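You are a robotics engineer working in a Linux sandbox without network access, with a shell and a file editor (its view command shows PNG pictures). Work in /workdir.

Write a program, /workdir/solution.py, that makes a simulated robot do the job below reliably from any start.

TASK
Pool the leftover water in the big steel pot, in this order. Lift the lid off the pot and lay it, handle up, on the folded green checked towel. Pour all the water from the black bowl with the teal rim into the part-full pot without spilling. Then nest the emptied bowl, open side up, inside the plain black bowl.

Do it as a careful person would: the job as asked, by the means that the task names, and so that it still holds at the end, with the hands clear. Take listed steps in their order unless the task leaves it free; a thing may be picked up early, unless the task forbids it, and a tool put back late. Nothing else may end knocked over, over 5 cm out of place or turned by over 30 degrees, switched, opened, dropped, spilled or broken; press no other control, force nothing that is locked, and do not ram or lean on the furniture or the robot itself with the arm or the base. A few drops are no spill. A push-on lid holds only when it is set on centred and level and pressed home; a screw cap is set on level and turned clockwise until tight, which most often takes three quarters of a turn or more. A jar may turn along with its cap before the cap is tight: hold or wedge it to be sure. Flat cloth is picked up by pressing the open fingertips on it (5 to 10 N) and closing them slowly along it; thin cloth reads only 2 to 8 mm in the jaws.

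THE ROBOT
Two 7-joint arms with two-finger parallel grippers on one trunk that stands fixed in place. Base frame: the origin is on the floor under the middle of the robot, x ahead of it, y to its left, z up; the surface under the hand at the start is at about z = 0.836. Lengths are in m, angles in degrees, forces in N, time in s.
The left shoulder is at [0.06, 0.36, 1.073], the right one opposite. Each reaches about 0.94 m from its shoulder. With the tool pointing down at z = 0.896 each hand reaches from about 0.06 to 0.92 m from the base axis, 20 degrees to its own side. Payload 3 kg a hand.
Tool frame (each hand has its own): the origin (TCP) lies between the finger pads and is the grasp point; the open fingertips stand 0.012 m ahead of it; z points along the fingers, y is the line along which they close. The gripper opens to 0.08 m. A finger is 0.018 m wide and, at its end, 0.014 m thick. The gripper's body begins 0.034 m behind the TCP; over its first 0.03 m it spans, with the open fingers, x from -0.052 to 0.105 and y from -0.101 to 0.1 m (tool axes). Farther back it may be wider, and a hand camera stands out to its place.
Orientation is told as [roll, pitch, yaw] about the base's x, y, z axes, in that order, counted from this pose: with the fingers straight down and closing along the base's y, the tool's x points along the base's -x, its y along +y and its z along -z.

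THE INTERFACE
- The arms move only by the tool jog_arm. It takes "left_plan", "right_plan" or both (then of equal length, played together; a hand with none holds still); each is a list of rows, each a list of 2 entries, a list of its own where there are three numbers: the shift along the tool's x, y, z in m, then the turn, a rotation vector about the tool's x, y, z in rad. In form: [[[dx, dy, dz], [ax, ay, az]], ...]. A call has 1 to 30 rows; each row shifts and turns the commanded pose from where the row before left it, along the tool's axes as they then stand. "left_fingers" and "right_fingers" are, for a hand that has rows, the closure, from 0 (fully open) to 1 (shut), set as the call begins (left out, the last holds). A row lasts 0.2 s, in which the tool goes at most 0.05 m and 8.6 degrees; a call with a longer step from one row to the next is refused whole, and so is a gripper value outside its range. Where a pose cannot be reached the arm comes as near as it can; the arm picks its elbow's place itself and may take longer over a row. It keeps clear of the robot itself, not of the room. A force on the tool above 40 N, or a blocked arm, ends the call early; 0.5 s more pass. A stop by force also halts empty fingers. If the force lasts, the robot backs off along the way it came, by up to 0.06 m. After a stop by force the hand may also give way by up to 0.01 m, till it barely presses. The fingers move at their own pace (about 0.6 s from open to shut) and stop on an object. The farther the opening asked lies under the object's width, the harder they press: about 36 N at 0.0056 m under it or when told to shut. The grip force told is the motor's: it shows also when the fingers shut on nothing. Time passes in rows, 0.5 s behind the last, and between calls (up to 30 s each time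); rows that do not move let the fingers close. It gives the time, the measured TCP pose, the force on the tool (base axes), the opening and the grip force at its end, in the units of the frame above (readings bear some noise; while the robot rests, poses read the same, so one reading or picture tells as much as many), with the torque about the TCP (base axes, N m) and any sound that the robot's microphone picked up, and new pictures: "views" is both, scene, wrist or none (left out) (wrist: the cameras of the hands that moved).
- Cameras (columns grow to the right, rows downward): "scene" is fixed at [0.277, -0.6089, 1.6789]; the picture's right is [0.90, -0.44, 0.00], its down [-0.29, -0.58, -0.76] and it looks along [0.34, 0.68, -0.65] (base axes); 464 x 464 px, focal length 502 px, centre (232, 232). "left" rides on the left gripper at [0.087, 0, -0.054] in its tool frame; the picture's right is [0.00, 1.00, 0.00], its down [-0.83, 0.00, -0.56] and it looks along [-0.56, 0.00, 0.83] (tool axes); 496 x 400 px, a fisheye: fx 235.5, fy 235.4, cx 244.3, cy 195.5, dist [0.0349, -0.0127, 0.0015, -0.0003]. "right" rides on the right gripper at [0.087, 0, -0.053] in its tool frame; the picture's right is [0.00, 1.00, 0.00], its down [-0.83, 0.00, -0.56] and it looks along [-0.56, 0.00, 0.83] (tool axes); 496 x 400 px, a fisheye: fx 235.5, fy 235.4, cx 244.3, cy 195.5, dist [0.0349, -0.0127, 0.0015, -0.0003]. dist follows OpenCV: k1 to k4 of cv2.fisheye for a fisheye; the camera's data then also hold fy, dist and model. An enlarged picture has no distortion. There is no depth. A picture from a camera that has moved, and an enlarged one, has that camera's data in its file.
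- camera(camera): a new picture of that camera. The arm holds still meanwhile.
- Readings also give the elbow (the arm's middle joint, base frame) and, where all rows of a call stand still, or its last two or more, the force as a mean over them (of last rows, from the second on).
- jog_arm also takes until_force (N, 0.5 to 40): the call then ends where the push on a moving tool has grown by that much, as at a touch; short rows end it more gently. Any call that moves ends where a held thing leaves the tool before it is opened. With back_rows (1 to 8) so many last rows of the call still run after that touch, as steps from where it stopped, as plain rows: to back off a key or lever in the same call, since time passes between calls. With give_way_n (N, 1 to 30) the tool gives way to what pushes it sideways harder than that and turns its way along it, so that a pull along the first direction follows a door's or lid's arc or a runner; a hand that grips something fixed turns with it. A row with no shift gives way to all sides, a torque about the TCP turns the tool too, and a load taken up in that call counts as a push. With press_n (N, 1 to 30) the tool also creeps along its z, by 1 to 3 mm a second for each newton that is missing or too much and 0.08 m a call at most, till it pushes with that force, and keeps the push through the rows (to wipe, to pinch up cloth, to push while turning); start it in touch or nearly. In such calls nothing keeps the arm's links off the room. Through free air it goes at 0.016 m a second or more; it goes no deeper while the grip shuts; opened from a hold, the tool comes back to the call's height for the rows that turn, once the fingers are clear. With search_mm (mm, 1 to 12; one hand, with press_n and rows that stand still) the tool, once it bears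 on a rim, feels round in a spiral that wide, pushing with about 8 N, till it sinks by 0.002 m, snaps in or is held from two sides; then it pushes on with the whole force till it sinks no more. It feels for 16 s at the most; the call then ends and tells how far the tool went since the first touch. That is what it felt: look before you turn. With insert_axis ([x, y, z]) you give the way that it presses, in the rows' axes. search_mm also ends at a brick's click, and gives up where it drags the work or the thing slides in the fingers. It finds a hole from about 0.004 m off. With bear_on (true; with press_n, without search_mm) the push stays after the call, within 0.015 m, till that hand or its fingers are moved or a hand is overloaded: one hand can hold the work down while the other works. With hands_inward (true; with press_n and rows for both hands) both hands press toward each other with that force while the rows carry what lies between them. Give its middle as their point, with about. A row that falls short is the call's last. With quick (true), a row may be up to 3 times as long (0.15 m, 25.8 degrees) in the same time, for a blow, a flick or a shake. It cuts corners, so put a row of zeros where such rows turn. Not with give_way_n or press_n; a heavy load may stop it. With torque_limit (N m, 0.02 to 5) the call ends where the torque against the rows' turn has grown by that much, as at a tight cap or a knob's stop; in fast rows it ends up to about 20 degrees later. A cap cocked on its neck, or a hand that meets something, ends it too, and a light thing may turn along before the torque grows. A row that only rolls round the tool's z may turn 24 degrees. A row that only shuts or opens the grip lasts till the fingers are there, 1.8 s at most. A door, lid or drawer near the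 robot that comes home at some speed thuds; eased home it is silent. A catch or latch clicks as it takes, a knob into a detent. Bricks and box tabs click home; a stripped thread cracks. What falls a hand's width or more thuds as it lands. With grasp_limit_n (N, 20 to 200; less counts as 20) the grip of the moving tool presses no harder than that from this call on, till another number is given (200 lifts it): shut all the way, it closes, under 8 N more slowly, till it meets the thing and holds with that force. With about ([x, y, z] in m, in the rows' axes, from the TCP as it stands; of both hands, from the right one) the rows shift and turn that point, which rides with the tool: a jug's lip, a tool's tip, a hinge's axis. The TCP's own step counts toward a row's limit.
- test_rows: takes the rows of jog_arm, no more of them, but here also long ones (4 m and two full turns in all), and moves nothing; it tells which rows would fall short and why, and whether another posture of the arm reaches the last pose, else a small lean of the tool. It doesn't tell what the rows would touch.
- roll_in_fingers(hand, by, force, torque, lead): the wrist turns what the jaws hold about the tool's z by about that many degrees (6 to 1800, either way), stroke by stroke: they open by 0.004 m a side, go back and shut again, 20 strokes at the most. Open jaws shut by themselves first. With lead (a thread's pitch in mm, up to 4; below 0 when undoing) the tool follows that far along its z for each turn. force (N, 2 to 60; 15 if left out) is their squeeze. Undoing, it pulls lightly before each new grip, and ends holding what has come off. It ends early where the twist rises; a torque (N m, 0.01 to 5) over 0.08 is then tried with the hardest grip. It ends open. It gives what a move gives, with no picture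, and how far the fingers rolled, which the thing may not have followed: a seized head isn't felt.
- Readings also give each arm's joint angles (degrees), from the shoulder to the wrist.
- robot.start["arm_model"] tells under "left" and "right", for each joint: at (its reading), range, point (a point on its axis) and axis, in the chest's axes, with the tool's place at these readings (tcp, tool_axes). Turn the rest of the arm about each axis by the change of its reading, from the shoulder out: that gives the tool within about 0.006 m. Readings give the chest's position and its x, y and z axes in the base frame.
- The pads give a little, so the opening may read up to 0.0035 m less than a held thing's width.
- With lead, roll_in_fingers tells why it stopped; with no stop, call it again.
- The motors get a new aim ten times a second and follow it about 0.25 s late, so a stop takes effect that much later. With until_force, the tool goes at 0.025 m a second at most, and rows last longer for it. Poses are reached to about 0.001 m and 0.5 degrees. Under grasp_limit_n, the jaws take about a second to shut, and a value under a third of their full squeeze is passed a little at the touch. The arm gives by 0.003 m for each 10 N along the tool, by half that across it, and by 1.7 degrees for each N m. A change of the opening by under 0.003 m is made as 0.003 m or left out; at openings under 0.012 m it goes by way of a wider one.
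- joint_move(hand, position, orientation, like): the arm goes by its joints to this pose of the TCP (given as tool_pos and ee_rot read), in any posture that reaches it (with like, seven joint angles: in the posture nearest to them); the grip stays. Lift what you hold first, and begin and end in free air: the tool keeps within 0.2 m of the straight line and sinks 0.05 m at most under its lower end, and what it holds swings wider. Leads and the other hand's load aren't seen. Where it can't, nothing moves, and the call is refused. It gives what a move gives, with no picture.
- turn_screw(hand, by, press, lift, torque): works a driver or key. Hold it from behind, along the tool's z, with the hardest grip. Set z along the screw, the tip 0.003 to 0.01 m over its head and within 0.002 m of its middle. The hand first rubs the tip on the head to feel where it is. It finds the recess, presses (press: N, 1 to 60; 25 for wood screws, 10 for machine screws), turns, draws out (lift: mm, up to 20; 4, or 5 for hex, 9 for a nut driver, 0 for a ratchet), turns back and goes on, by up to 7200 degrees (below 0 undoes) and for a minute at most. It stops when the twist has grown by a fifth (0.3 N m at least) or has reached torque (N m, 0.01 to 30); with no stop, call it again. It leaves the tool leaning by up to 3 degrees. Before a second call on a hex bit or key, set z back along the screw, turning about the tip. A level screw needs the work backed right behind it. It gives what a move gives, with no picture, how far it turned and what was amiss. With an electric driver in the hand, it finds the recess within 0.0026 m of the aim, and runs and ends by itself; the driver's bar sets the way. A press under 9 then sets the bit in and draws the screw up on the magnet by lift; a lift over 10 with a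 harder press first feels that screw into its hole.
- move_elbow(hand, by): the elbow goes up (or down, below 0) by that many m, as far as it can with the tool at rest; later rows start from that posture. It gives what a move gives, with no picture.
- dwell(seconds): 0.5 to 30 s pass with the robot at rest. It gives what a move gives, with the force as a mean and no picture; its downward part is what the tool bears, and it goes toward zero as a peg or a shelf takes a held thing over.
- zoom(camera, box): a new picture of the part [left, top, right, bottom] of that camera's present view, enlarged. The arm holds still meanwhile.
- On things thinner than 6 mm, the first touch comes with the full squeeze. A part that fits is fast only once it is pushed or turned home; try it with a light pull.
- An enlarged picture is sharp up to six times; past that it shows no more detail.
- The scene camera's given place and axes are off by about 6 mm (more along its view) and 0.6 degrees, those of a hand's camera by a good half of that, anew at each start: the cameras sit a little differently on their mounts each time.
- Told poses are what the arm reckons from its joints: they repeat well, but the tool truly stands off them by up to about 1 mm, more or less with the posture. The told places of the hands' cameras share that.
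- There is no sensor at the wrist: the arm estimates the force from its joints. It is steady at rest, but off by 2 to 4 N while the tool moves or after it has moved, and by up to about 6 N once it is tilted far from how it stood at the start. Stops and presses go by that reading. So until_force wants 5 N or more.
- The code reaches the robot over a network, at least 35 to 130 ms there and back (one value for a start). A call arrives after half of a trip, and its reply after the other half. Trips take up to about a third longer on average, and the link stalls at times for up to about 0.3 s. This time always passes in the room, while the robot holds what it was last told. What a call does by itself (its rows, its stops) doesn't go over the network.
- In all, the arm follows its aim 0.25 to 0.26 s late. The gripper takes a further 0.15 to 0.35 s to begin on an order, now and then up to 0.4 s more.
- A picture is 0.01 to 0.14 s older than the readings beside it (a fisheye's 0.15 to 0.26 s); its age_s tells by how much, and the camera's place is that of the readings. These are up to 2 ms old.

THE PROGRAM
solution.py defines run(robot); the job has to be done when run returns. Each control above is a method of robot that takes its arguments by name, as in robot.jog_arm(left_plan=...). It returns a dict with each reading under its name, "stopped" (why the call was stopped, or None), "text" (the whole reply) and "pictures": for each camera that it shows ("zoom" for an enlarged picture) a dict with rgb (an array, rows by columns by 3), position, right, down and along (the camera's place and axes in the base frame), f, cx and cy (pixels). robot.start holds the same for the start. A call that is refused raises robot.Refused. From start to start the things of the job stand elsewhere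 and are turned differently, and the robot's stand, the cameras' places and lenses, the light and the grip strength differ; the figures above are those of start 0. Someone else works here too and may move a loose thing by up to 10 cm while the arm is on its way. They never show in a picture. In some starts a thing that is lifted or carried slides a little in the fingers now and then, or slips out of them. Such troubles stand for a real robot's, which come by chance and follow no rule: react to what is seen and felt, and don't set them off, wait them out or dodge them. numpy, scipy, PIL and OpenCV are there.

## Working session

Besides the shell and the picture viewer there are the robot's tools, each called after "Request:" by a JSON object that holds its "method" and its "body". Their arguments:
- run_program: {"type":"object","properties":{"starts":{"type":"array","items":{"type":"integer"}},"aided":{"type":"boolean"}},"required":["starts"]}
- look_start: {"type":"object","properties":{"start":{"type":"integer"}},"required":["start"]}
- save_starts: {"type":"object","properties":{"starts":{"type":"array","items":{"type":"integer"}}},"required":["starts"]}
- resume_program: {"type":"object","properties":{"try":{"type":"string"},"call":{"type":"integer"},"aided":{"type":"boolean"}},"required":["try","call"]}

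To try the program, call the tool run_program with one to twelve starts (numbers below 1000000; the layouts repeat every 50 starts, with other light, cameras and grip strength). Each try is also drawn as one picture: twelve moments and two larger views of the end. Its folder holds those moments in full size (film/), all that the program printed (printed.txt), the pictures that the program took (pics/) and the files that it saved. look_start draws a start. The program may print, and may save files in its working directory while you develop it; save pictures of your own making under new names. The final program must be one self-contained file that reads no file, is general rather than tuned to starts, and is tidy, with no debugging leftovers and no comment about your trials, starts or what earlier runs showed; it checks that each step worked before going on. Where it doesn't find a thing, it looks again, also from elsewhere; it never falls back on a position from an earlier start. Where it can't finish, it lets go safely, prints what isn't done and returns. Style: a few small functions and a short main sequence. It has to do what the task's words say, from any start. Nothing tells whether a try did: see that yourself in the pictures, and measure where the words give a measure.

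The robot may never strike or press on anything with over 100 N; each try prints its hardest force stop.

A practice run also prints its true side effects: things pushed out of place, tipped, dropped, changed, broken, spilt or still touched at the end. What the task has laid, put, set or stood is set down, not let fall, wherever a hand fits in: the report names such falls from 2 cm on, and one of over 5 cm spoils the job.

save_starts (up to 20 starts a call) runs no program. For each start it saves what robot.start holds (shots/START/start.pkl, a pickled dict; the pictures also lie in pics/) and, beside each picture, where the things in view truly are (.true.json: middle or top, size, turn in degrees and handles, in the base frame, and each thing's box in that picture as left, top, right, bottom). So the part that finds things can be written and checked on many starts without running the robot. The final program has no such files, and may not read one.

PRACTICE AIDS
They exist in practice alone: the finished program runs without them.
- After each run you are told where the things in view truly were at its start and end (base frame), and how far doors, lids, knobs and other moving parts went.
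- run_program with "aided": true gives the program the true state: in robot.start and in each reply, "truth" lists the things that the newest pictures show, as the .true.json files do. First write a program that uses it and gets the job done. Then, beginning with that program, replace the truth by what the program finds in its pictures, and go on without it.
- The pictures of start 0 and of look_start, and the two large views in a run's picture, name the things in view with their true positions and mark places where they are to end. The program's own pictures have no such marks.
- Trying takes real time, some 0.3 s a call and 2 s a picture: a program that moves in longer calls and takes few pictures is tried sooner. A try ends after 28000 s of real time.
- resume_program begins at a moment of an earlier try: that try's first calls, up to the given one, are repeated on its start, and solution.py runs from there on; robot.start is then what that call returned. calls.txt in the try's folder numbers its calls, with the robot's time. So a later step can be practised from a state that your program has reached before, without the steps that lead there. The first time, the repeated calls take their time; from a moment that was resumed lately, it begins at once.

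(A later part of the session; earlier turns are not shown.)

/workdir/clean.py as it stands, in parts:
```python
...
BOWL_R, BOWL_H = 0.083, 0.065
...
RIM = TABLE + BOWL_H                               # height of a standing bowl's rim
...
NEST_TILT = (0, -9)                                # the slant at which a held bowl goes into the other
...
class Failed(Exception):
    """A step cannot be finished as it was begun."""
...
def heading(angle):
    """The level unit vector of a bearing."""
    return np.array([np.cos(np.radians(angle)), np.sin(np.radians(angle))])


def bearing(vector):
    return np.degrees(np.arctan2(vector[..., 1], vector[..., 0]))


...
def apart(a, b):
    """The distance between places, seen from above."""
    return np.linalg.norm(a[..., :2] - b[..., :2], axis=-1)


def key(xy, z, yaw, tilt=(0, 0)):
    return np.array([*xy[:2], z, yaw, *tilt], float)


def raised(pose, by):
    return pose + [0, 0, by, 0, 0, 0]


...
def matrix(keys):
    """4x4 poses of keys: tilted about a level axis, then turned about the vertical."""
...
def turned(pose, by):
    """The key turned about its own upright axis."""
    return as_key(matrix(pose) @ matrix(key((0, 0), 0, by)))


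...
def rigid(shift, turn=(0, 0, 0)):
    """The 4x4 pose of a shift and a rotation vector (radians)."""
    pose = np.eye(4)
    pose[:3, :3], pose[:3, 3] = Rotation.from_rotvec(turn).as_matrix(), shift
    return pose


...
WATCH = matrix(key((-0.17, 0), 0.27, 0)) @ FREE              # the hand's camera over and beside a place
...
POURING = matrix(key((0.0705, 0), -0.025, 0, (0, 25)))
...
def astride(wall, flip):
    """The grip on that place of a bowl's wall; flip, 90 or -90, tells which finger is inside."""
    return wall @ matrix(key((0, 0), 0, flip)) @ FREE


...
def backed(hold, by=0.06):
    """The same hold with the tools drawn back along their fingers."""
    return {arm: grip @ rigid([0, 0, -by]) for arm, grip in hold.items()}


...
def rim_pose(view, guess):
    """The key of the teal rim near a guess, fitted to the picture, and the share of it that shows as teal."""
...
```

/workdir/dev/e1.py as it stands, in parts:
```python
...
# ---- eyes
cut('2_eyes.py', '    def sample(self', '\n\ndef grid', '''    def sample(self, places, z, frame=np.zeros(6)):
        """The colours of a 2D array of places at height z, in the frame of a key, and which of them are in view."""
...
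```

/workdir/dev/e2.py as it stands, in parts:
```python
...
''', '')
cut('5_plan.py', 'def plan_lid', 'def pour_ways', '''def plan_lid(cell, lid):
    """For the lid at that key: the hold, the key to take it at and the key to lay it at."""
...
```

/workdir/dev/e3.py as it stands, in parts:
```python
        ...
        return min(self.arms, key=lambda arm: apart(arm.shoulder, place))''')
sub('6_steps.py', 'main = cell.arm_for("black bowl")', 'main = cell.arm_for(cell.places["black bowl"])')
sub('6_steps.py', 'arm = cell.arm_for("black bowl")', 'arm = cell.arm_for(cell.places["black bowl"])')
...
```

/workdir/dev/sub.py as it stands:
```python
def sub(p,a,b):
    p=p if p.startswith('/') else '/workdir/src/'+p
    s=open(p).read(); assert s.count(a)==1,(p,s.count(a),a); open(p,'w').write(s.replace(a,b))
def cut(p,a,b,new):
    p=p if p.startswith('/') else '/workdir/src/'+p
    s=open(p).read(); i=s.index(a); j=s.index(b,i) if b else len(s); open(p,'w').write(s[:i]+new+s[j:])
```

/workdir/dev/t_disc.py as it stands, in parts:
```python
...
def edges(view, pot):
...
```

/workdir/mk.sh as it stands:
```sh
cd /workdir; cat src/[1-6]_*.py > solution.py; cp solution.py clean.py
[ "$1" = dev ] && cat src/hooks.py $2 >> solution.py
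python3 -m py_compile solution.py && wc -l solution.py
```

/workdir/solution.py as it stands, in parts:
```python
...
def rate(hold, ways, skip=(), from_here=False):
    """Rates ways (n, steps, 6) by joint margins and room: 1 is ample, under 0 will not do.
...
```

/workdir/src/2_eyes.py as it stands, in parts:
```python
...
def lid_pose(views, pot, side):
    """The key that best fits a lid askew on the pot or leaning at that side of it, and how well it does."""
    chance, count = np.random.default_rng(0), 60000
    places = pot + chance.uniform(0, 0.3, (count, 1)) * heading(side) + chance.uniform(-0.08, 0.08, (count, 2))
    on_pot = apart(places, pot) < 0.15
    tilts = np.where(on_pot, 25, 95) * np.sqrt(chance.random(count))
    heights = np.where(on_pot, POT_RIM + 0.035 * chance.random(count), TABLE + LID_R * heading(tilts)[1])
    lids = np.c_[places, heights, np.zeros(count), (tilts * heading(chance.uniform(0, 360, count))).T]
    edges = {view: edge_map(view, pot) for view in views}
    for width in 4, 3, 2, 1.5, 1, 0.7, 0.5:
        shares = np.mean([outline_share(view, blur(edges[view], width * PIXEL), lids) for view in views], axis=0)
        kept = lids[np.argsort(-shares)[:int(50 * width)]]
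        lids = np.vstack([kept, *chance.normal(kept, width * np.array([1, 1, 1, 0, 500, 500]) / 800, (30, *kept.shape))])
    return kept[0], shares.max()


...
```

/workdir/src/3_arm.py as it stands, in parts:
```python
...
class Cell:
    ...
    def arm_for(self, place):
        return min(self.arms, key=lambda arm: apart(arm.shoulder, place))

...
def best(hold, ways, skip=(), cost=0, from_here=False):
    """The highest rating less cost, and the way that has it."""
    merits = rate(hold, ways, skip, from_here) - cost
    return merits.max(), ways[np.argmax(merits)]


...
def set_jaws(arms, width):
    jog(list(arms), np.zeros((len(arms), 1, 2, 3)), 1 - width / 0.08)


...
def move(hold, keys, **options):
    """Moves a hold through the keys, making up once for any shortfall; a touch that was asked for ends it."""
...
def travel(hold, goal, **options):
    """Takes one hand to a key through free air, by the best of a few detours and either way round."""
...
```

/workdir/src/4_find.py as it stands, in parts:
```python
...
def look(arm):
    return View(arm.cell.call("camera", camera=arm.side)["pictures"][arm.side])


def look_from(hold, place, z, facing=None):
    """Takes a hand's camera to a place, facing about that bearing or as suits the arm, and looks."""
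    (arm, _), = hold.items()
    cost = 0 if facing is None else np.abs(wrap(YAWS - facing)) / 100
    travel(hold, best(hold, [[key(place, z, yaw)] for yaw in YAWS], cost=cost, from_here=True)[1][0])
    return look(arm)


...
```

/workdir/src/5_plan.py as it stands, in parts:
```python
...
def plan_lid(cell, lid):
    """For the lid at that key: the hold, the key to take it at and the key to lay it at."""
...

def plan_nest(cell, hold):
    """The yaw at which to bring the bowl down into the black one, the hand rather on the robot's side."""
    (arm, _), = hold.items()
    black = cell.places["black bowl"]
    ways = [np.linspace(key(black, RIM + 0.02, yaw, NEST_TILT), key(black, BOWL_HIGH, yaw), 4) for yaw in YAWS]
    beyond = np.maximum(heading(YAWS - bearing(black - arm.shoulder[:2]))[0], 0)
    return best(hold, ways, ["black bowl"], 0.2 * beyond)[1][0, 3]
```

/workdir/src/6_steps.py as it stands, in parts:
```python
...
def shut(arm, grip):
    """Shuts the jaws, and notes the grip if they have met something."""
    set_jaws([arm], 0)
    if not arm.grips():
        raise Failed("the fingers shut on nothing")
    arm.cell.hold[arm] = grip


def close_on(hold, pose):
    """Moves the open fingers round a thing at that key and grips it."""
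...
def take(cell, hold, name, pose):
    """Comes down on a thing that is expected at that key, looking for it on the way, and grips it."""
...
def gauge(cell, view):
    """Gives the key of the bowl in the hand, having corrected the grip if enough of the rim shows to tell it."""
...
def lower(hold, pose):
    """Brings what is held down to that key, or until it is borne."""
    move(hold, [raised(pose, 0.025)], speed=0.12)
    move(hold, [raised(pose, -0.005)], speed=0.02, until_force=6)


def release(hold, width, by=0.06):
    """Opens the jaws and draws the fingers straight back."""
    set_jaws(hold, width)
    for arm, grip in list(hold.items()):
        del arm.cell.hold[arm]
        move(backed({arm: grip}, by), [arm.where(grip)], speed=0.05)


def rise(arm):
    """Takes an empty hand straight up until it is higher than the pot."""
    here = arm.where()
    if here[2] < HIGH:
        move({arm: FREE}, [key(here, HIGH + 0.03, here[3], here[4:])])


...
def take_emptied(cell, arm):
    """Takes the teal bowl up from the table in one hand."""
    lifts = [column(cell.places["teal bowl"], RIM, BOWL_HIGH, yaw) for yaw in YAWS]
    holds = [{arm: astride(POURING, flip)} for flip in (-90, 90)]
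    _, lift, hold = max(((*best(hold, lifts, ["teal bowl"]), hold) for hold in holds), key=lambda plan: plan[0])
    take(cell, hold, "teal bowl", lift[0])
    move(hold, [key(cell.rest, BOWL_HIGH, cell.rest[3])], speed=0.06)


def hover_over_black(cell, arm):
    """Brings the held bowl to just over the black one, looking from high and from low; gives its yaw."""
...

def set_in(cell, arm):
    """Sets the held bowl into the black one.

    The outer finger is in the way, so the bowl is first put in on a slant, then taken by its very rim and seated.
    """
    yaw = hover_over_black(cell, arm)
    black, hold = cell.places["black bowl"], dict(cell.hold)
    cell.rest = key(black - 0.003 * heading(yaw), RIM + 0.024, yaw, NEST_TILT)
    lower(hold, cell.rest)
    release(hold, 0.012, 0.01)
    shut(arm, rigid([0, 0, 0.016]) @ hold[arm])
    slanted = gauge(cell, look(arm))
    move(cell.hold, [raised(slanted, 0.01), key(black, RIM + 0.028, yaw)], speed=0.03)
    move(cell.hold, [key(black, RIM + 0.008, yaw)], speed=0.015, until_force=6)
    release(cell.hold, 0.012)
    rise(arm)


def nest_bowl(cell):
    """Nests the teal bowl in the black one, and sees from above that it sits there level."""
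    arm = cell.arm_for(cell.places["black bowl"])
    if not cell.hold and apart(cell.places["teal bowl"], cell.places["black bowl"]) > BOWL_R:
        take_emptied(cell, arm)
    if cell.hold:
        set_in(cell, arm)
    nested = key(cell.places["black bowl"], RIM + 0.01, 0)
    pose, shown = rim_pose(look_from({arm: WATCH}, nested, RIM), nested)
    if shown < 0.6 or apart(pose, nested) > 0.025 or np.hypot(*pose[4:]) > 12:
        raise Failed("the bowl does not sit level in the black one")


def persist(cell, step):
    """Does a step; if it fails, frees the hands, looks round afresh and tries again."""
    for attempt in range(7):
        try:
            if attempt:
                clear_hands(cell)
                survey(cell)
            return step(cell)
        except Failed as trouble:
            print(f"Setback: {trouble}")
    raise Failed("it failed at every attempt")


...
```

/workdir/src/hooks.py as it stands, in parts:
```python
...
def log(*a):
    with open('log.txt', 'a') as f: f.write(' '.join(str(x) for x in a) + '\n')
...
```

View /workdir/dev/t.png

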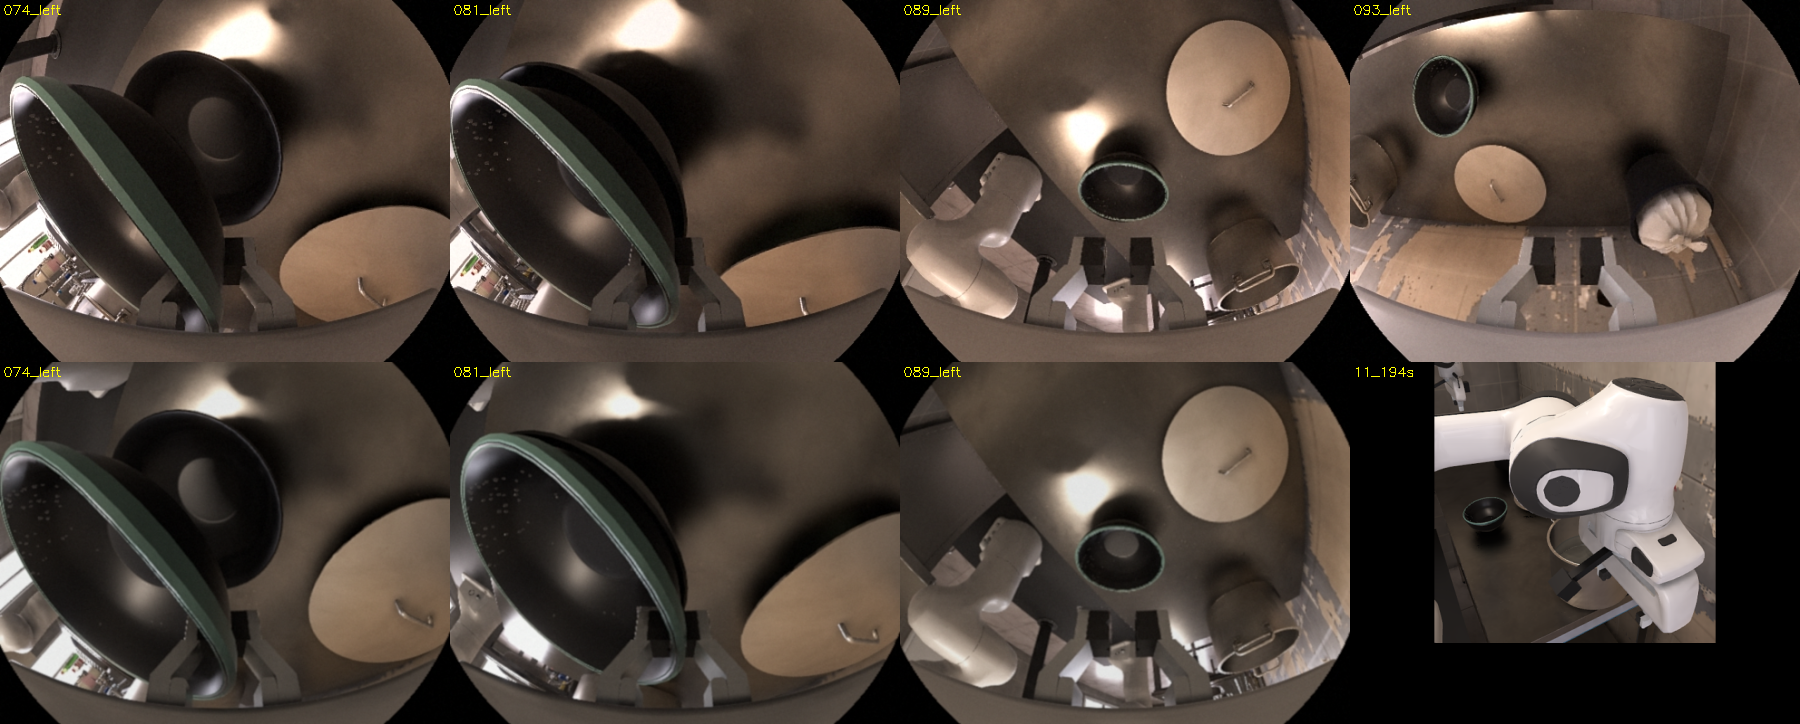

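```bash
cd /workdir/dev && cat > e4.py <<'EOF'
from sub import *
cut('6_steps.py', 'def set_in', 'def persist', '''def set_in(cell, arm):
    """Puts the held bowl into the black one, on a slant as the outer finger is in the way; regrips its very rim."""
    yaw = hover_over_black(cell, arm)
    hold = dict(cell.hold)
    cell.rest = key(cell.places["black bowl"] - 0.003 * heading(yaw), RIM + 0.024, yaw, NEST_TILT)
    lower(hold, cell.rest)
    release(hold, 0.012, 0.01)
    shut(arm, rigid([0, 0, 0.016]) @ hold[arm])


def take_by_rim(cell, arm, askew):
    """Grips the very rim of the bowl that sits at that key, about where it is highest."""
    turns = np.arange(-60, 61, 20)
    poses = [turned(askew, bearing(-matrix(askew)[:2, 2]) + turn) for turn in turns]
    ways = [np.linspace(pose, raised(pose, 0.15), 4) for pose in poses]
    hold, way = plan_astride(arm, ways, 0.018, np.abs(turns) / 100)
    set_jaws(hold, 0.025)
    travel(backed(hold), way[-1])
    move(backed(hold), [way[0]], speed=0.12)
    cell.rest = rim_pose(look(arm), way[0])[0]
    close_on(hold, cell.rest)


def seat(cell, arm):
    """Levels the bowl that is held by its very rim, lowers it home and lets go."""
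    slanted, black = gauge(cell, look(arm)), cell.places["black bowl"]
    move(cell.hold, [raised(slanted, 0.01), key(black, RIM + 0.028, slanted[3])], speed=0.03)
    move(cell.hold, [key(black, RIM + 0.008, slanted[3])], speed=0.015, until_force=6)
    release(cell.hold, 0.012)
    rise(arm)


def nest_bowl(cell):
    """Nests the teal bowl in the black one, and sees from above that it sits there level."""
    arm = cell.arm_for(cell.places["black bowl"])
    if not cell.hold and apart(cell.places["teal bowl"], cell.places["black bowl"]) > BOWL_R:
        take_emptied(cell, arm)
    if cell.hold:
        set_in(cell, arm)
        seat(cell, arm)
    nested = key(cell.places["black bowl"], RIM + 0.01, 0)
    for _ in range(3):
        pose, shown = rim_pose(look_from({arm: WATCH}, nested, RIM), nested)
        if shown < 0.6 or apart(pose, nested) > 0.03:
            break
        if np.hypot(*pose[4:]) < 9:
            return
        take_by_rim(cell, arm, pose)
        seat(cell, arm)
    raise Failed("the bowl does not sit level in the black one")


''')
cut('6_steps.py', '    holds = [{arm: astride(POURING, flip)} for flip in (-90, 90)]', '    take(cell, hold, "teal bowl", lift[0])', '''    hold, lift = plan_astride(arm, lifts)
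''')
sub('5_plan.py', 'def plan_nest', '''def plan_astride(arm, ways, shallower=0, cost=0):
    """One hand's hold on the teal bowl's wall and the best of the ways for it."""
    holds = [backed({arm: astride(POURING, flip)}, shallower) for flip in (-90, 90)]
    plans = [(*best(hold, ways, ["teal bowl"], cost), hold) for hold in holds]
    _, way, hold = max(plans, key=lambda plan: plan[0])
    return hold, way


def plan_nest''')
EOF
python3 e4.py && cd .. && cat > src/askew.py <<'EOF'
_seat = seat
_seated = []
def seat(cell, arm):
    if _seated: return _seat(cell, arm)
    _seated.append(1); rng = np.random.default_rng()
    s = gauge(cell, look(arm)); t = rng.uniform(13, 24); a = rng.uniform(-40, 40)
    move(cell.hold, [key(cell.places['black bowl'], RIM + 0.022 + 0.0004 * t, s[3], t * heading(-90 + a))], speed=0.03)
    release(cell.hold, 0.012); rise(arm); log('ASKEW %.0f %.0f' % (t, a))
EOF
bash mk.sh dev src/askew.py && grep -n "SHAPES\|skip" src/3_arm.py | head -20
```

```text
1157 solution.py
114:    SHAPES = {"pot": [(POT_EARS_R, POT_TOP)], "teal bowl": [(BOWL_R, RIM)], "black bowl": [(BOWL_R, RIM)],
140:    def room(self, centres, radii, skip):
141:        """The least gap between balls and the table, the wall, the trunk and the things not skipped."""
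142:        posts = [(self.places[name], *shape) for name, shapes in self.SHAPES.items() for shape in shapes
143:                 if name in self.places and name not in skip]
152:def rate(hold, ways, skip=(), from_here=False):
162:        ratings += [margins.ravel(), arm.cell.room(centres, radii, skip) / 0.02]
175:def best(hold, ways, skip=(), cost=0, from_here=False):
177:    merits = rate(hold, ways, skip, from_here) - cost
```

Request:
{"method": "run_program", "body": {"starts": [0,3,8,11,17,22,25,30,36,41,44,46], "aided": true}}

```text
start 0: the program ran to its end; ended at 209 s after 85 calls; force stops 0; side effects: none; picture: runs/044_start0/film.png
truly, at the start (base frame, m): pot lid middle [0.612, -0.068, 1.026], turned -130.0 degrees; folded tea towel middle [0.613, 0.269, 0.844], turned 51.0 degrees; plastic bowl middle [0.363, 0.285, 0.869], turned 5.0 degrees; stock pot middle [0.612, -0.068, 0.942], turned -82.0 degrees; black bowl top [0.493, 0.526, 0.84], turned -26.0 degrees
truly, at the end (base frame, m): pot lid middle [0.621, 0.27, 0.87], turned -15.0 degrees; plastic bowl middle [0.495, 0.522, 0.881], turned 81.0 degrees; stock pot middle [0.612, -0.068, 0.942], turned -82.0 degrees; black bowl top [0.494, 0.518, 0.84], turned -30.0 degrees; plastic bowl middle [0.494, 0.518, 0.869], turned -30.0 degrees

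start 3: the program ran to its end; ended at 216 s after 86 calls; force stops 0; side effects: none; picture: runs/044_start3/film.png
truly, at the start (base frame, m): pot lid middle [0.562, -0.068, 1.026], turned -130.0 degrees; folded tea towel middle [0.61, 0.267, 0.844], turned -18.0 degrees; plastic bowl middle [0.29, 0.015, 0.869], turned -21.0 degrees; stock pot middle [0.562, -0.068, 0.942], turned -82.0 degrees; black bowl top [0.519, 0.499, 0.84], turned 16.0 degrees
truly, at the end (base frame, m): pot lid middle [0.607, 0.27, 0.87], turned 15.0 degrees; plastic bowl middle [0.522, 0.501, 0.881], turned 41.0 degrees; stock pot middle [0.562, -0.068, 0.942], turned -82.0 degrees; black bowl top [0.524, 0.498, 0.84], turned 19.0 degrees; plastic bowl middle [0.524, 0.498, 0.869], turned 19.0 degrees

start 8: the program ran to its end; ended at 225 s after 85 calls; force stops 0; side effects: none; picture: runs/044_start8/film.png
truly, at the start (base frame, m): pot lid middle [0.562, -0.118, 1.026], turned -130.0 degrees; folded tea towel middle [0.671, 0.339, 0.844], turned -1.0 degrees; plastic bowl middle [0.305, 0.282, 0.869], turned -98.0 degrees; stock pot middle [0.562, -0.118, 0.942], turned -82.0 degrees; black bowl top [0.369, 0.538, 0.84], turned -8.0 degrees; plastic bowl middle [0.369, 0.538, 0.869], turned -8.0 degrees
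truly, at the end (base frame, m): pot lid middle [0.664, 0.336, 0.87], turned 0.0 degrees; plastic bowl middle [0.371, 0.534, 0.882], turned -23.0 degrees; stock pot middle [0.562, -0.118, 0.942], turned -82.0 degrees; black bowl top [0.373, 0.532, 0.84], turned -9.0 degrees; plastic bowl middle [0.373, 0.532, 0.869], turned -9.0 degrees

start 11: the program ran to its end; ended at 207 s after 85 calls; force stops 0; side effects: none; picture: runs/044_start11/film.png
truly, at the start (base frame, m): pot lid middle [0.597, -0.269, 1.026], turned -175.0 degrees; folded tea towel middle [0.878, 0.016, 0.844], turned 64.0 degrees; plastic bowl middle [0.499, -0.015, 0.869], turned 136.0 degrees; stock pot middle [0.597, -0.269, 0.942], turned -127.0 degrees; black bowl top [0.725, 0.244, 0.84], turned -52.0 degrees
truly, at the end (base frame, m): pot lid middle [0.864, 0.03, 0.87], turned 175.0 degrees; plastic bowl middle [0.726, 0.245, 0.881], turned -132.0 degrees; stock pot middle [0.597, -0.269, 0.942], turned -127.0 degrees; black bowl top [0.728, 0.242, 0.84], turned -45.0 degrees

start 17: the program ran to its end; ended at 217 s after 85 calls; force stops 0; side effects: none; picture: runs/044_start17/film.png
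truly, at the start (base frame, m): pot lid middle [0.612, -0.118, 1.026], turned -130.0 degrees; folded tea towel middle [0.615, 0.312, 0.844], turned -64.0 degrees; plastic bowl middle [0.357, -0.065, 0.869], turned -82.0 degrees; stock pot middle [0.612, -0.118, 0.942], turned -82.0 degrees; black bowl top [0.33, 0.467, 0.84], turned 108.0 degrees
truly, at the end (base frame, m): pot lid middle [0.622, 0.314, 0.87], turned 0.0 degrees; folded tea towel middle [0.615, 0.312, 0.844], turned -64.0 degrees; plastic bowl middle [0.33, 0.458, 0.882], turned -83.0 degrees; stock pot middle [0.612, -0.118, 0.942], turned -82.0 degrees; black bowl top [0.33, 0.457, 0.84], turned 108.0 degrees; plastic bowl middle [0.33, 0.457, 0.869], turned 108.0 degrees

start 22: the program ran to its end; ended at 226 s after 84 calls; force stops 0; side effects: none; picture: runs/044_start22/film.png
truly, at the start (base frame, m): pot lid middle [0.562, -0.218, 1.026], turned -130.0 degrees; folded tea towel middle [0.525, 0.184, 0.844], turned -22.0 degrees; plastic bowl middle [0.287, 0.068, 0.869], turned -99.0 degrees; stock pot middle [0.562, -0.218, 0.942], turned -82.0 degrees; black bowl top [0.324, 0.285, 0.84], turned 91.0 degrees
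truly, at the end (base frame, m): pot lid middle [0.519, 0.187, 0.87], turned -105.0 degrees; plastic bowl middle [0.318, 0.284, 0.877], turned -65.0 degrees; stock pot middle [0.562, -0.218, 0.942], turned -82.0 degrees; black bowl top [0.318, 0.284, 0.84], turned 92.0 degrees

start 25: the program ran to its end; ended at 196 s after 70 calls; force stops 0; side effects: none; picture: runs/044_start25/film.png
truly, at the start (base frame, m): pot lid middle [0.562, -0.318, 1.026], turned -130.0 degrees; folded tea towel middle [0.699, 0.171, 0.844], turned -79.0 degrees; plastic bowl middle [0.32, -0.12, 0.869], turned -90.0 degrees; stock pot middle [0.562, -0.318, 0.942], turned -82.0 degrees; black bowl top [0.293, 0.154, 0.84], turned 7.0 degrees
truly, at the end (base frame, m): pot lid middle [0.658, 0.163, 0.87], turned -135.0 degrees; plastic bowl middle [0.29, 0.163, 0.877], turned 6.0 degrees; stock pot middle [0.562, -0.318, 0.942], turned -82.0 degrees; black bowl top [0.29, 0.163, 0.84], turned 6.0 degrees; rag bag middle [0.62, 0.62, 0.962], turned -70.0 degrees; black tub middle [0.62, 0.62, 0.915], turned -90.0 degrees

start 30: the program ran to its end; ended at 189 s after 70 calls; force stops 0; side effects: none; picture: runs/044_start30/film.png
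truly, at the start (base frame, m): pot lid middle [0.612, -0.118, 1.026], turned -130.0 degrees; folded tea towel middle [0.67, 0.209, 0.844], turned 59.0 degrees; plastic bowl middle [0.38, 0.188, 0.869], turned -170.0 degrees; stock pot middle [0.612, -0.118, 0.942], turned -82.0 degrees; black bowl top [0.543, 0.448, 0.84], turned 109.0 degrees
truly, at the end (base frame, m): pot lid middle [0.666, 0.213, 0.87], turned 15.0 degrees; plastic bowl middle [0.545, 0.444, 0.877], turned -139.0 degrees; stock pot middle [0.612, -0.118, 0.942], turned -82.0 degrees; black bowl top [0.545, 0.444, 0.84], turned 108.0 degrees; plastic bowl middle [0.545, 0.444, 0.869], turned 108.0 degrees

start 36: the program ran to its end; ended at 215 s after 85 calls; force stops 0; side effects: none; picture: runs/044_start36/film.png
truly, at the start (base frame, m): pot lid middle [0.562, -0.068, 1.026], turned -130.0 degrees; folded tea towel middle [0.687, 0.406, 0.844], turned -29.0 degrees; plastic bowl middle [0.306, -0.033, 0.869], turned 87.0 degrees; stock pot middle [0.562, -0.068, 0.942], turned -82.0 degrees; black bowl top [0.358, 0.384, 0.84], turned -74.0 degrees
truly, at the end (base frame, m): pot lid middle [0.656, 0.405, 0.87], turned 0.0 degrees; plastic bowl middle [0.355, 0.378, 0.88], turned 84.0 degrees; stock pot middle [0.562, -0.068, 0.942], turned -82.0 degrees; black bowl top [0.353, 0.376, 0.84], turned -73.0 degrees; plastic bowl middle [0.353, 0.376, 0.869], turned -73.0 degrees

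start 41: the program ran to its end; ended at 219 s after 86 calls; force stops 0; side effects: none; picture: runs/044_start41/film.png
truly, at the start (base frame, m): pot lid middle [0.562, -0.168, 1.026], turned -130.0 degrees; folded tea towel middle [0.625, 0.336, 0.844], turned 13.0 degrees; plastic bowl middle [0.297, -0.095, 0.869], turned -170.0 degrees; stock pot middle [0.562, -0.168, 0.942], turned -82.0 degrees; black bowl top [0.358, 0.28, 0.84], turned 100.0 degrees
truly, at the end (base frame, m): pot lid middle [0.632, 0.34, 0.87], turned 15.0 degrees; folded tea towel middle [0.625, 0.336, 0.844], turned 14.0 degrees; plastic bowl middle [0.352, 0.276, 0.882], turned 149.0 degrees; stock pot middle [0.562, -0.168, 0.942], turned -82.0 degrees; black bowl top [0.35, 0.275, 0.84], turned 93.0 degrees

start 44: the program ran to its end; ended at 208 s after 85 calls; force stops 0; side effects: none; picture: runs/044_start44/film.png
truly, at the start (base frame, m): pot lid middle [0.597, -0.269, 1.026], turned -175.0 degrees; folded tea towel middle [0.851, 0.019, 0.844], turned -50.0 degrees; plastic bowl middle [0.612, 0.122, 0.869], turned 59.0 degrees; stock pot middle [0.597, -0.269, 0.942], turned -127.0 degrees; black bowl top [0.839, 0.34, 0.84], turned 31.0 degrees
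truly, at the end (base frame, m): pot lid middle [0.84, 0.038, 0.87], turned 161.0 degrees; plastic bowl middle [0.843, 0.342, 0.88], turned 167.0 degrees; stock pot middle [0.597, -0.269, 0.942], turned -127.0 degrees; black bowl top [0.846, 0.34, 0.84], turned 32.0 degrees

start 46: the program ran to its end; ended at 174 s after 68 calls; force stops 0; side effects: none; picture: runs/044_start46/film.png
truly, at the start (base frame, m): pot lid middle [0.526, -0.339, 1.026], turned -175.0 degrees; folded tea towel middle [0.829, -0.042, 0.844], turned -135.0 degrees; plastic bowl middle [0.49, 0.028, 0.869], turned 135.0 degrees; stock pot middle [0.526, -0.339, 0.942], turned -127.0 degrees; black bowl top [0.705, 0.233, 0.84], turned 37.0 degrees
truly, at the end (base frame, m): pot lid middle [0.827, -0.041, 0.87], turned 161.0 degrees; plastic bowl middle [0.709, 0.237, 0.877], turned -167.0 degrees; stock pot middle [0.526, -0.339, 0.942], turned -127.0 degrees; black bowl top [0.71, 0.236, 0.84], turned 36.0 degrees
```

```bash
cd /workdir && for d in $(ls -d runs/044_start* | sort -V); do echo "== $d"; sed -n '/ASKEW/,$p' $d/log.txt | grep -E "ASKEW|rim|FAILED|!|poor|close_on" | sed -E 's/ black \[.*//; s/ q\[.*//' | cut -c1-150; done
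```

```text
== runs/044_start0
ASKEW 14 -20
  rim [ 0.492  0.525  0.917  0.    12.427  5.376] 0.97 off [-2.  0.  5.  0. 12.  5.] teal [0.494, 0.529, 0.885] t14
  rim [  0.495   0.521   0.917 113.395  -0.438 -12.748] 0.89 off [ 3. -5. -1.  0. -1.  0.] teal [0.494, 0.529, 0.885] t14
close_on 74 l p[0.464 0.593 0.925] F[-0.8, -1.3, 1.4] w0.0028
  rim [  0.486   0.522   0.921 113.366  -2.886  -7.676] 0.83 off [-9.  0.  4.  0. -3.  5.] teal [0.488, 0.525, 0.89] t10
  rim [0.491 0.523 0.914 0.    5.124 0.379] 1.00 off [-3. -2.  2.  0.  5.  0.] teal [0.495, 0.522, 0.881] t5
== runs/044_start3
ASKEW 21 30
  rim [ 0.519  0.499  0.918  0.    14.43   8.716] 1.00 off [-1.  0.  6.  0. 14.  8.] teal [0.517, 0.506, 0.887] t18
  rim [  0.52    0.495   0.917 121.132  -0.46  -16.871] 0.92 off [ 1. -4. -1.  0. -1. -1.] teal [0.517, 0.506, 0.887] t18
close_on 75 l p[0.48  0.562 0.93 ] F[0.2, -0.6, -0.6] w0.0026
  rim [  0.52    0.496   0.922 121.092  -0.228 -12.712] 0.89 off [0. 0. 5. 0. 0. 4.] teal [0.519, 0.504, 0.891] t13
  rim [0.521 0.5   0.912 0.    5.567 2.821] 1.00 off [2. 1. 1. 0. 5. 2.] teal [0.522, 0.501, 0.881] t6
== runs/044_start8
ASKEW 16 33
  rim [ 0.363  0.535  0.92   0.    10.783 11.732] 1.00 off [-8.  0.  9.  0. 10. 11.] teal [0.362, 0.543, 0.887] t16
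  rim [  0.369   0.535   0.922 117.412   4.739 -14.325] 0.93 off [ 6.  0.  1.  0. -1.  0.] teal [0.362, 0.543, 0.887] t16
close_on 74 l p[0.333 0.604 0.932] F[-0.8, -0.4, -0.6] w0.0043
  rim [  0.367   0.532   0.928 117.38    3.859  -9.465] 0.93 off [-2. -3.  6.  0. -1.  4.] teal [0.362, 0.538, 0.893] t12
  rim [0.367 0.53  0.917 0.    2.537 2.933] 1.00 off [-5. -5.  6.  0.  2.  2.] teal [0.371, 0.534, 0.882] t3
== runs/044_start11
ASKEW 17 28
  rim [ 0.722  0.236  0.924  0.    14.079 10.551] 0.99 off [-4. -6. 12.  0. 14. 10.] teal [0.718, 0.249, 0.887] t18
  rim [  0.725   0.237   0.921 126.848  -0.485 -16.683] 0.93 off [ 2.  0. -3.  0. -1.  0.] teal [0.718, 0.249, 0.887] t18
close_on 74 l p[0.679 0.299 0.935] F[-0.4, -1.3, 0.9] w0.0029
  rim [  0.727   0.235   0.93  126.857  -0.253 -12.396] 0.91 off [ 2. -3.  8.  0.  0.  4.] teal [0.721, 0.244, 0.893] t12
  rim [0.725 0.238 0.919 0.    3.153 2.67 ] 1.00 off [-1. -5.  8.  0.  3.  2.] teal [0.726, 0.245, 0.881] t4
== runs/044_start17
ASKEW 20 -22
  rim [  0.328   0.463   0.924   0.     14.585 -15.683] 1.00 off [ -3.   0.  13.   0.  14. -16.] teal [0.34, 0.467, 0.888] t22
  rim [  0.329   0.46    0.923  42.923  -0.204 -20.791] 0.97 off [ 1. -4. -1.  0. -1.  0.] teal [0.34, 0.467, 0.888] t22
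close_on 74 l p[0.384 0.511 0.943] F[0.6, 3.0, 1.5] w0.0034
  rim [  0.329   0.458   0.93   42.936  -0.041 -16.334] 0.83 off [ 0. -3.  6.  0.  0.  4.] teal [0.339, 0.462, 0.892] t17
  rim [ 0.325  0.462  0.922  0.     3.095 -0.821] 1.00 off [-5.  0. 10.  0.  3. -1.] teal [0.33, 0.458, 0.882] t3
== runs/044_start22
ASKEW 22 15
  rim [  0.327   0.288   0.925   0.     10.003 -15.99 ] 1.00 off [  4.   0.  13.   0.  10. -16.] teal [0.332, 0.29, 0.888] t20
  rim [  0.323   0.289   0.925  12.03    6.333 -17.716] 1.00 off [-4.  0.  0.  0. -1.  0.] teal [0.332, 0.29, 0.888] t20
close_on 73 l p[0.399 0.304 0.94 ] F[-0.8, 1.9, -0.7] w0.0027
  rim [  0.323   0.291   0.932  12.013   6.442 -14.218] 0.85 off [0. 2. 7. 0. 0. 3.] teal [0.329, 0.293, 0.893] t15
  rim [0.322 0.287 0.916 0.    0.396 0.092] 1.00 off [-1. -1.  4.  0.  0.  0.] teal [0.318, 0.284, 0.877] t0
== runs/044_start25
ASKEW 15 34
  rim [ 0.291  0.159  0.907  0.     0.996 -0.37 ] 0.98 off [-5.  4. -5.  0.  0. -1.] teal [0.29, 0.163, 0.877] t1
== runs/044_start30
ASKEW 20 27
  rim [ 0.541  0.45   0.913  0.    -0.331  0.849] 0.96 off [ 1. -1.  1.  0. -1.  0.] teal [0.545, 0.444, 0.877] t1
== runs/044_start36
ASKEW 20 -3
  rim [ 0.354  0.379  0.911  0.     9.683 -3.262] 1.00 off [-5. -2.  0.  0.  9. -4.] teal [0.354, 0.385, 0.884] t10
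  rim [ 0.353  0.38   0.911 71.383 -0.247 -9.682] 0.92 off [-1.  0. -1.  0. -1.  0.] teal [0.354, 0.385, 0.884] t10
close_on 74 l p[0.379 0.454 0.915] F[0.2, -0.2, 0.2] w0.0028
  rim [ 0.356  0.382  0.914 71.394 -0.392 -5.187] 0.86 off [ 2.  1.  3.  0. -1.  4.] teal [0.356, 0.385, 0.887] t6
  rim [ 0.355  0.376  0.908  0.     2.834 -3.053] 1.00 off [-4. -5. -4.  0.  2. -4.] teal [0.355, 0.378, 0.88] t4
== runs/044_start41
ASKEW 20 -10
  rim [  0.354   0.279   0.921   0.      8.045 -19.542] 1.00 off [ -1.   1.  10.   0.   8. -20.] teal [0.364, 0.28, 0.887] t22
  rim [  0.35    0.276   0.921  22.377  -0.536 -21.062] 0.92 off [-4. -3. -1.  0. -1.  0.] teal [0.364, 0.28, 0.887] t22
close_on 75 l p[0.42  0.305 0.941] F[0.7, 1.9, -0.3] w0.0034
  rim [  0.346   0.282   0.927  22.406  -3.034 -16.997] 0.92 off [-4.  6.  6.  0. -3.  4.] teal [0.357, 0.282, 0.892] t18
  rim [ 0.351  0.279  0.918  0.     1.175 -2.424] 0.96 off [-3.  1.  6.  0.  1. -3.] teal [0.352, 0.276, 0.882] t3
== runs/044_start44
ASKEW 16 -29
  rim [ 0.845  0.346  0.916  0.    13.196  9.412] 1.00 off [ 1. -2.  4.  0. 13.  9.] teal [0.839, 0.348, 0.886] t16
  rim [  0.847   0.347   0.914 125.499  -0.44  -14.894] 0.94 off [ 2.  1. -2.  0. -1.  1.] teal [0.839, 0.348, 0.886] t16
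close_on 74 l p[0.803 0.41  0.925] F[0.2, 0.5, 0.4] w0.0043
  rim [  0.848   0.353   0.919 125.52    0.575 -10.25 ] 0.93 off [0. 5. 4. 0. 1. 4.] teal [0.842, 0.352, 0.891] t12
  rim [0.848 0.344 0.91  0.    2.734 3.168] 1.00 off [ 4. -4. -1.  0.  2.  3.] teal [0.843, 0.342, 0.88] t4
== runs/044_start46
ASKEW 21 -33
  rim [ 0.706  0.241  0.912  0.    -0.092  0.218] 1.00 off [ 0.  4.  1.  0. -1.  0.] teal [0.709, 0.237, 0.877] t0
```

```bash
cd /workdir && grep -l "left the fingers" runs/*/printed.txt | while read f; do d=$(dirname $f); echo "$d: $(grep -c 'left the fingers' $f) $(grep -h 'FAILED in' $d/log.txt 2>/dev/null | head -3 | cut -c1-60 | tr '\n' '|')"; done; ls -d runs/*_start* | wc -l; bash mk.sh; awk 'length > 120 {print FILENAME": "FNR": "length}' solution.py; python3 -m pyflakes solution.py 2>&1 | head; sed -n '/^def seek_fallen/,/^def column/p;/^def plan_lid/,/^def pour_ways/p;/^def lift_lid/,/^def take_in_both/p' solution.py
```

```text
runs/027_start22: 2 FAILED in lay_lid what was held has left the fingers|FAILED in lay_lid what was held has left the fingers|FAILED in pour_water an arm did not get where it was sent|
runs/030_start65: 1 FAILED in lay_lid the lid does not lie amid the towel|FAILED in lay_lid what was held has left the fingers|FAILED in nest_bowl injected|
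runs/031_start73: 1 FAILED in lay_lid the lid does not lie amid the towel|FAILED in lay_lid what was held has left the fingers|FAILED in nest_bowl injected|
runs/037_start40: 1 
runs/037_start48: 1 
runs/042_start40: 1 FAILED in lay_lid what was held has left the fingers|FAILED in lay_lid dropped|
192
1068 solution.py
solution.py: 331: 121
solution.py: 713: 121
python3.13: No module named pyflakes
def seek_fallen(cell):
    """The key of the lid if it has fallen on or against the pot on its way to the towel, else None."""
    pot, side = cell.uncovered, bearing(cell.places["towel"] - cell.uncovered)
    arm = cell.arm_for(pot + 0.24 * heading(side))
    park(cell.other(arm))
    views = [look_from({arm: WATCH}, pot + out * heading(side), POT_RIM, side + turn)
             for out, turn in ((0.06, 235), (0, 195), (0.14, 165))]
    lid, share = lid_pose(views, pot, side)
    if share < 0.43:
        return None
    cell.places["pot"] = pot     # a lid askew misleads the survey about both
    cell.places.pop("lid", None)
    up = matrix(lid)[:3, 2]
    lid[:3] += 0.004 * up        # too deep a grip would leave the handle loose behind the pads
    return along_handle(min(views, key=lambda view: up @ view.camera["along"]), lid)


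# ---------------------------------------------------------------- planning

def column(xy, first, last, yaw):
def plan_lid(cell, lid):
    """For the lid at that key: the hold, the key to take it at and the key to lay it at."""
    takes = [np.linspace(end, over(end), 4) for end in (lid, turned(lid, 180))]
    under = ["pot" if apart(lid, cell.places["pot"]) < POT_EARS_R else "lid"]
    tilts, plans = itertools.product((-15, 0, 15), (-30, -15, 0, 15)), []
    for arm, tilt, draw in itertools.product(cell.arms, tilts, (0, 0.02)):
        hold, spot = {arm: lid_grip(tilt)}, lid_spot(cell, arm, draw)
        taken = np.minimum(rate(hold, takes, under), rate(backed(hold), takes, under) + 0.5)
        laid, lay = best(hold, [column(spot, TOWEL_TOP, HIGH + 0.02, yaw) for yaw in YAWS], ["lid"])
        plans.append((min(taken.max(), laid) - np.hypot(*tilt) / 40 - 40 * draw, hold, takes[taken.argmax()][0], lay[0]))
    return max(plans, key=lambda plan: plan[0])[1:]


def pour_ways(pot):
def lift_lid(cell):
    """Lifts the lid off the pot, or from where it has come to lie; gives the key to lay it at."""
    name = "lid" if "lid" in cell.places else "pot"
    place = cell.places[name]
    z = POT_RIM if name == "pot" else TOWEL_TOP if apart(place, cell.places["towel"]) < 0.2 else TABLE
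    hold, taken, laid = plan_lid(cell, key(place, z, cell.handle))
    park(cell.other(*hold))
    take(cell, hold, name, taken)
    cell.uncovered = cell.places["pot"]
    move(hold, [over(cell.rest)], speed=0.05)
    return laid


def lift_fallen(cell, lid):
    """Lifts the lid from that key, however it leans; gives the key to lay it at."""
    hold, taken, cell.rest = plan_lid(cell, lid)
    park(cell.other(*hold))
    set_jaws(hold, 0.04)
    travel(backed(hold), over(taken))
    close_on(hold, taken)
    move(hold, [over(taken)], speed=0.05)
    return cell.rest


def lay_lid(cell):
    """Lays the lid on the towel, and sees from above that it lies there."""
    fallen = None if cell.uncovered is None else seek_fallen(cell)
    laid = lift_lid(cell) if fallen is None else lift_fallen(cell, fallen)
    hold = dict(cell.hold)
    (arm, _), = hold.items()
    travel(hold, over(laid), speed=0.14)
    cell.rest = laid
    lower(hold, laid)
    release(hold, 0.04)
    cell.places["lid"] = laid[:2]
    rise(arm)
    view, meant = look(arm), apart(laid, cell.places["towel"])
    find(cell, "lid", view)
    notice(cell, "towel", [view])     # it only shows if the lid is off its middle
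    if apart(cell.places["lid"], cell.places["towel"]) > meant + 0.03:
        raise Failed("the lid does not lie amid the towel")


def take_in_both_hands(cell, main):
```

```bash
cd /workdir/dev && cat > e5.py <<'EOF'
from sub import *
sub('2_eyes.py', '''        lids = np.vstack([kept, *chance.normal(kept, width * np.array([1, 1, 1, 0, 500, 500]) / 800, (30, *kept.shape))])
''', '''        spread = width * np.array([0.0012, 0.0012, 0.0012, 0, 0.6, 0.6])
        lids = np.vstack([kept, *chance.normal(kept, spread, (30, *kept.shape))])
''')
sub('2_eyes.py', '''    """The key that best fits a lid askew on the pot or leaning at that side of it, and how well it does."""
''', '''    """The key that best fits a lid askew on the pot or leaning at that side of it, and how well it does.

    Of many poses in which it could rest, the best are kept and varied, against ever sharper edges.
    """
''')
sub('5_plan.py', '''        plans.append((min(taken.max(), laid) - np.hypot(*tilt) / 40 - 40 * draw, hold, takes[taken.argmax()][0], lay[0]))
''', '''        merit = min(taken.max(), laid) - np.hypot(*tilt) / 40 - 40 * draw
        plans.append((merit, hold, takes[taken.argmax()][0], lay[0]))
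''')
sub('6_steps.py', '''    hold, taken, cell.rest = plan_lid(cell, lid)
''', '''    hold, taken, cell.rest = plan_lid(cell, lid)
    if rate(backed(hold), [[taken]], ["pot"])[0] < -0.7:
        raise Failed("there is no room for a hand at the lid's handle")
''')
EOF
python3 e5.py && cd .. && bash mk.sh && awk 'length > 120 {print FILENAME": "FNR": "length}' solution.py; cp solution.py dev/final_045.py; grep -c "log(" solution.py
```

```text
1075 solution.py
1
```

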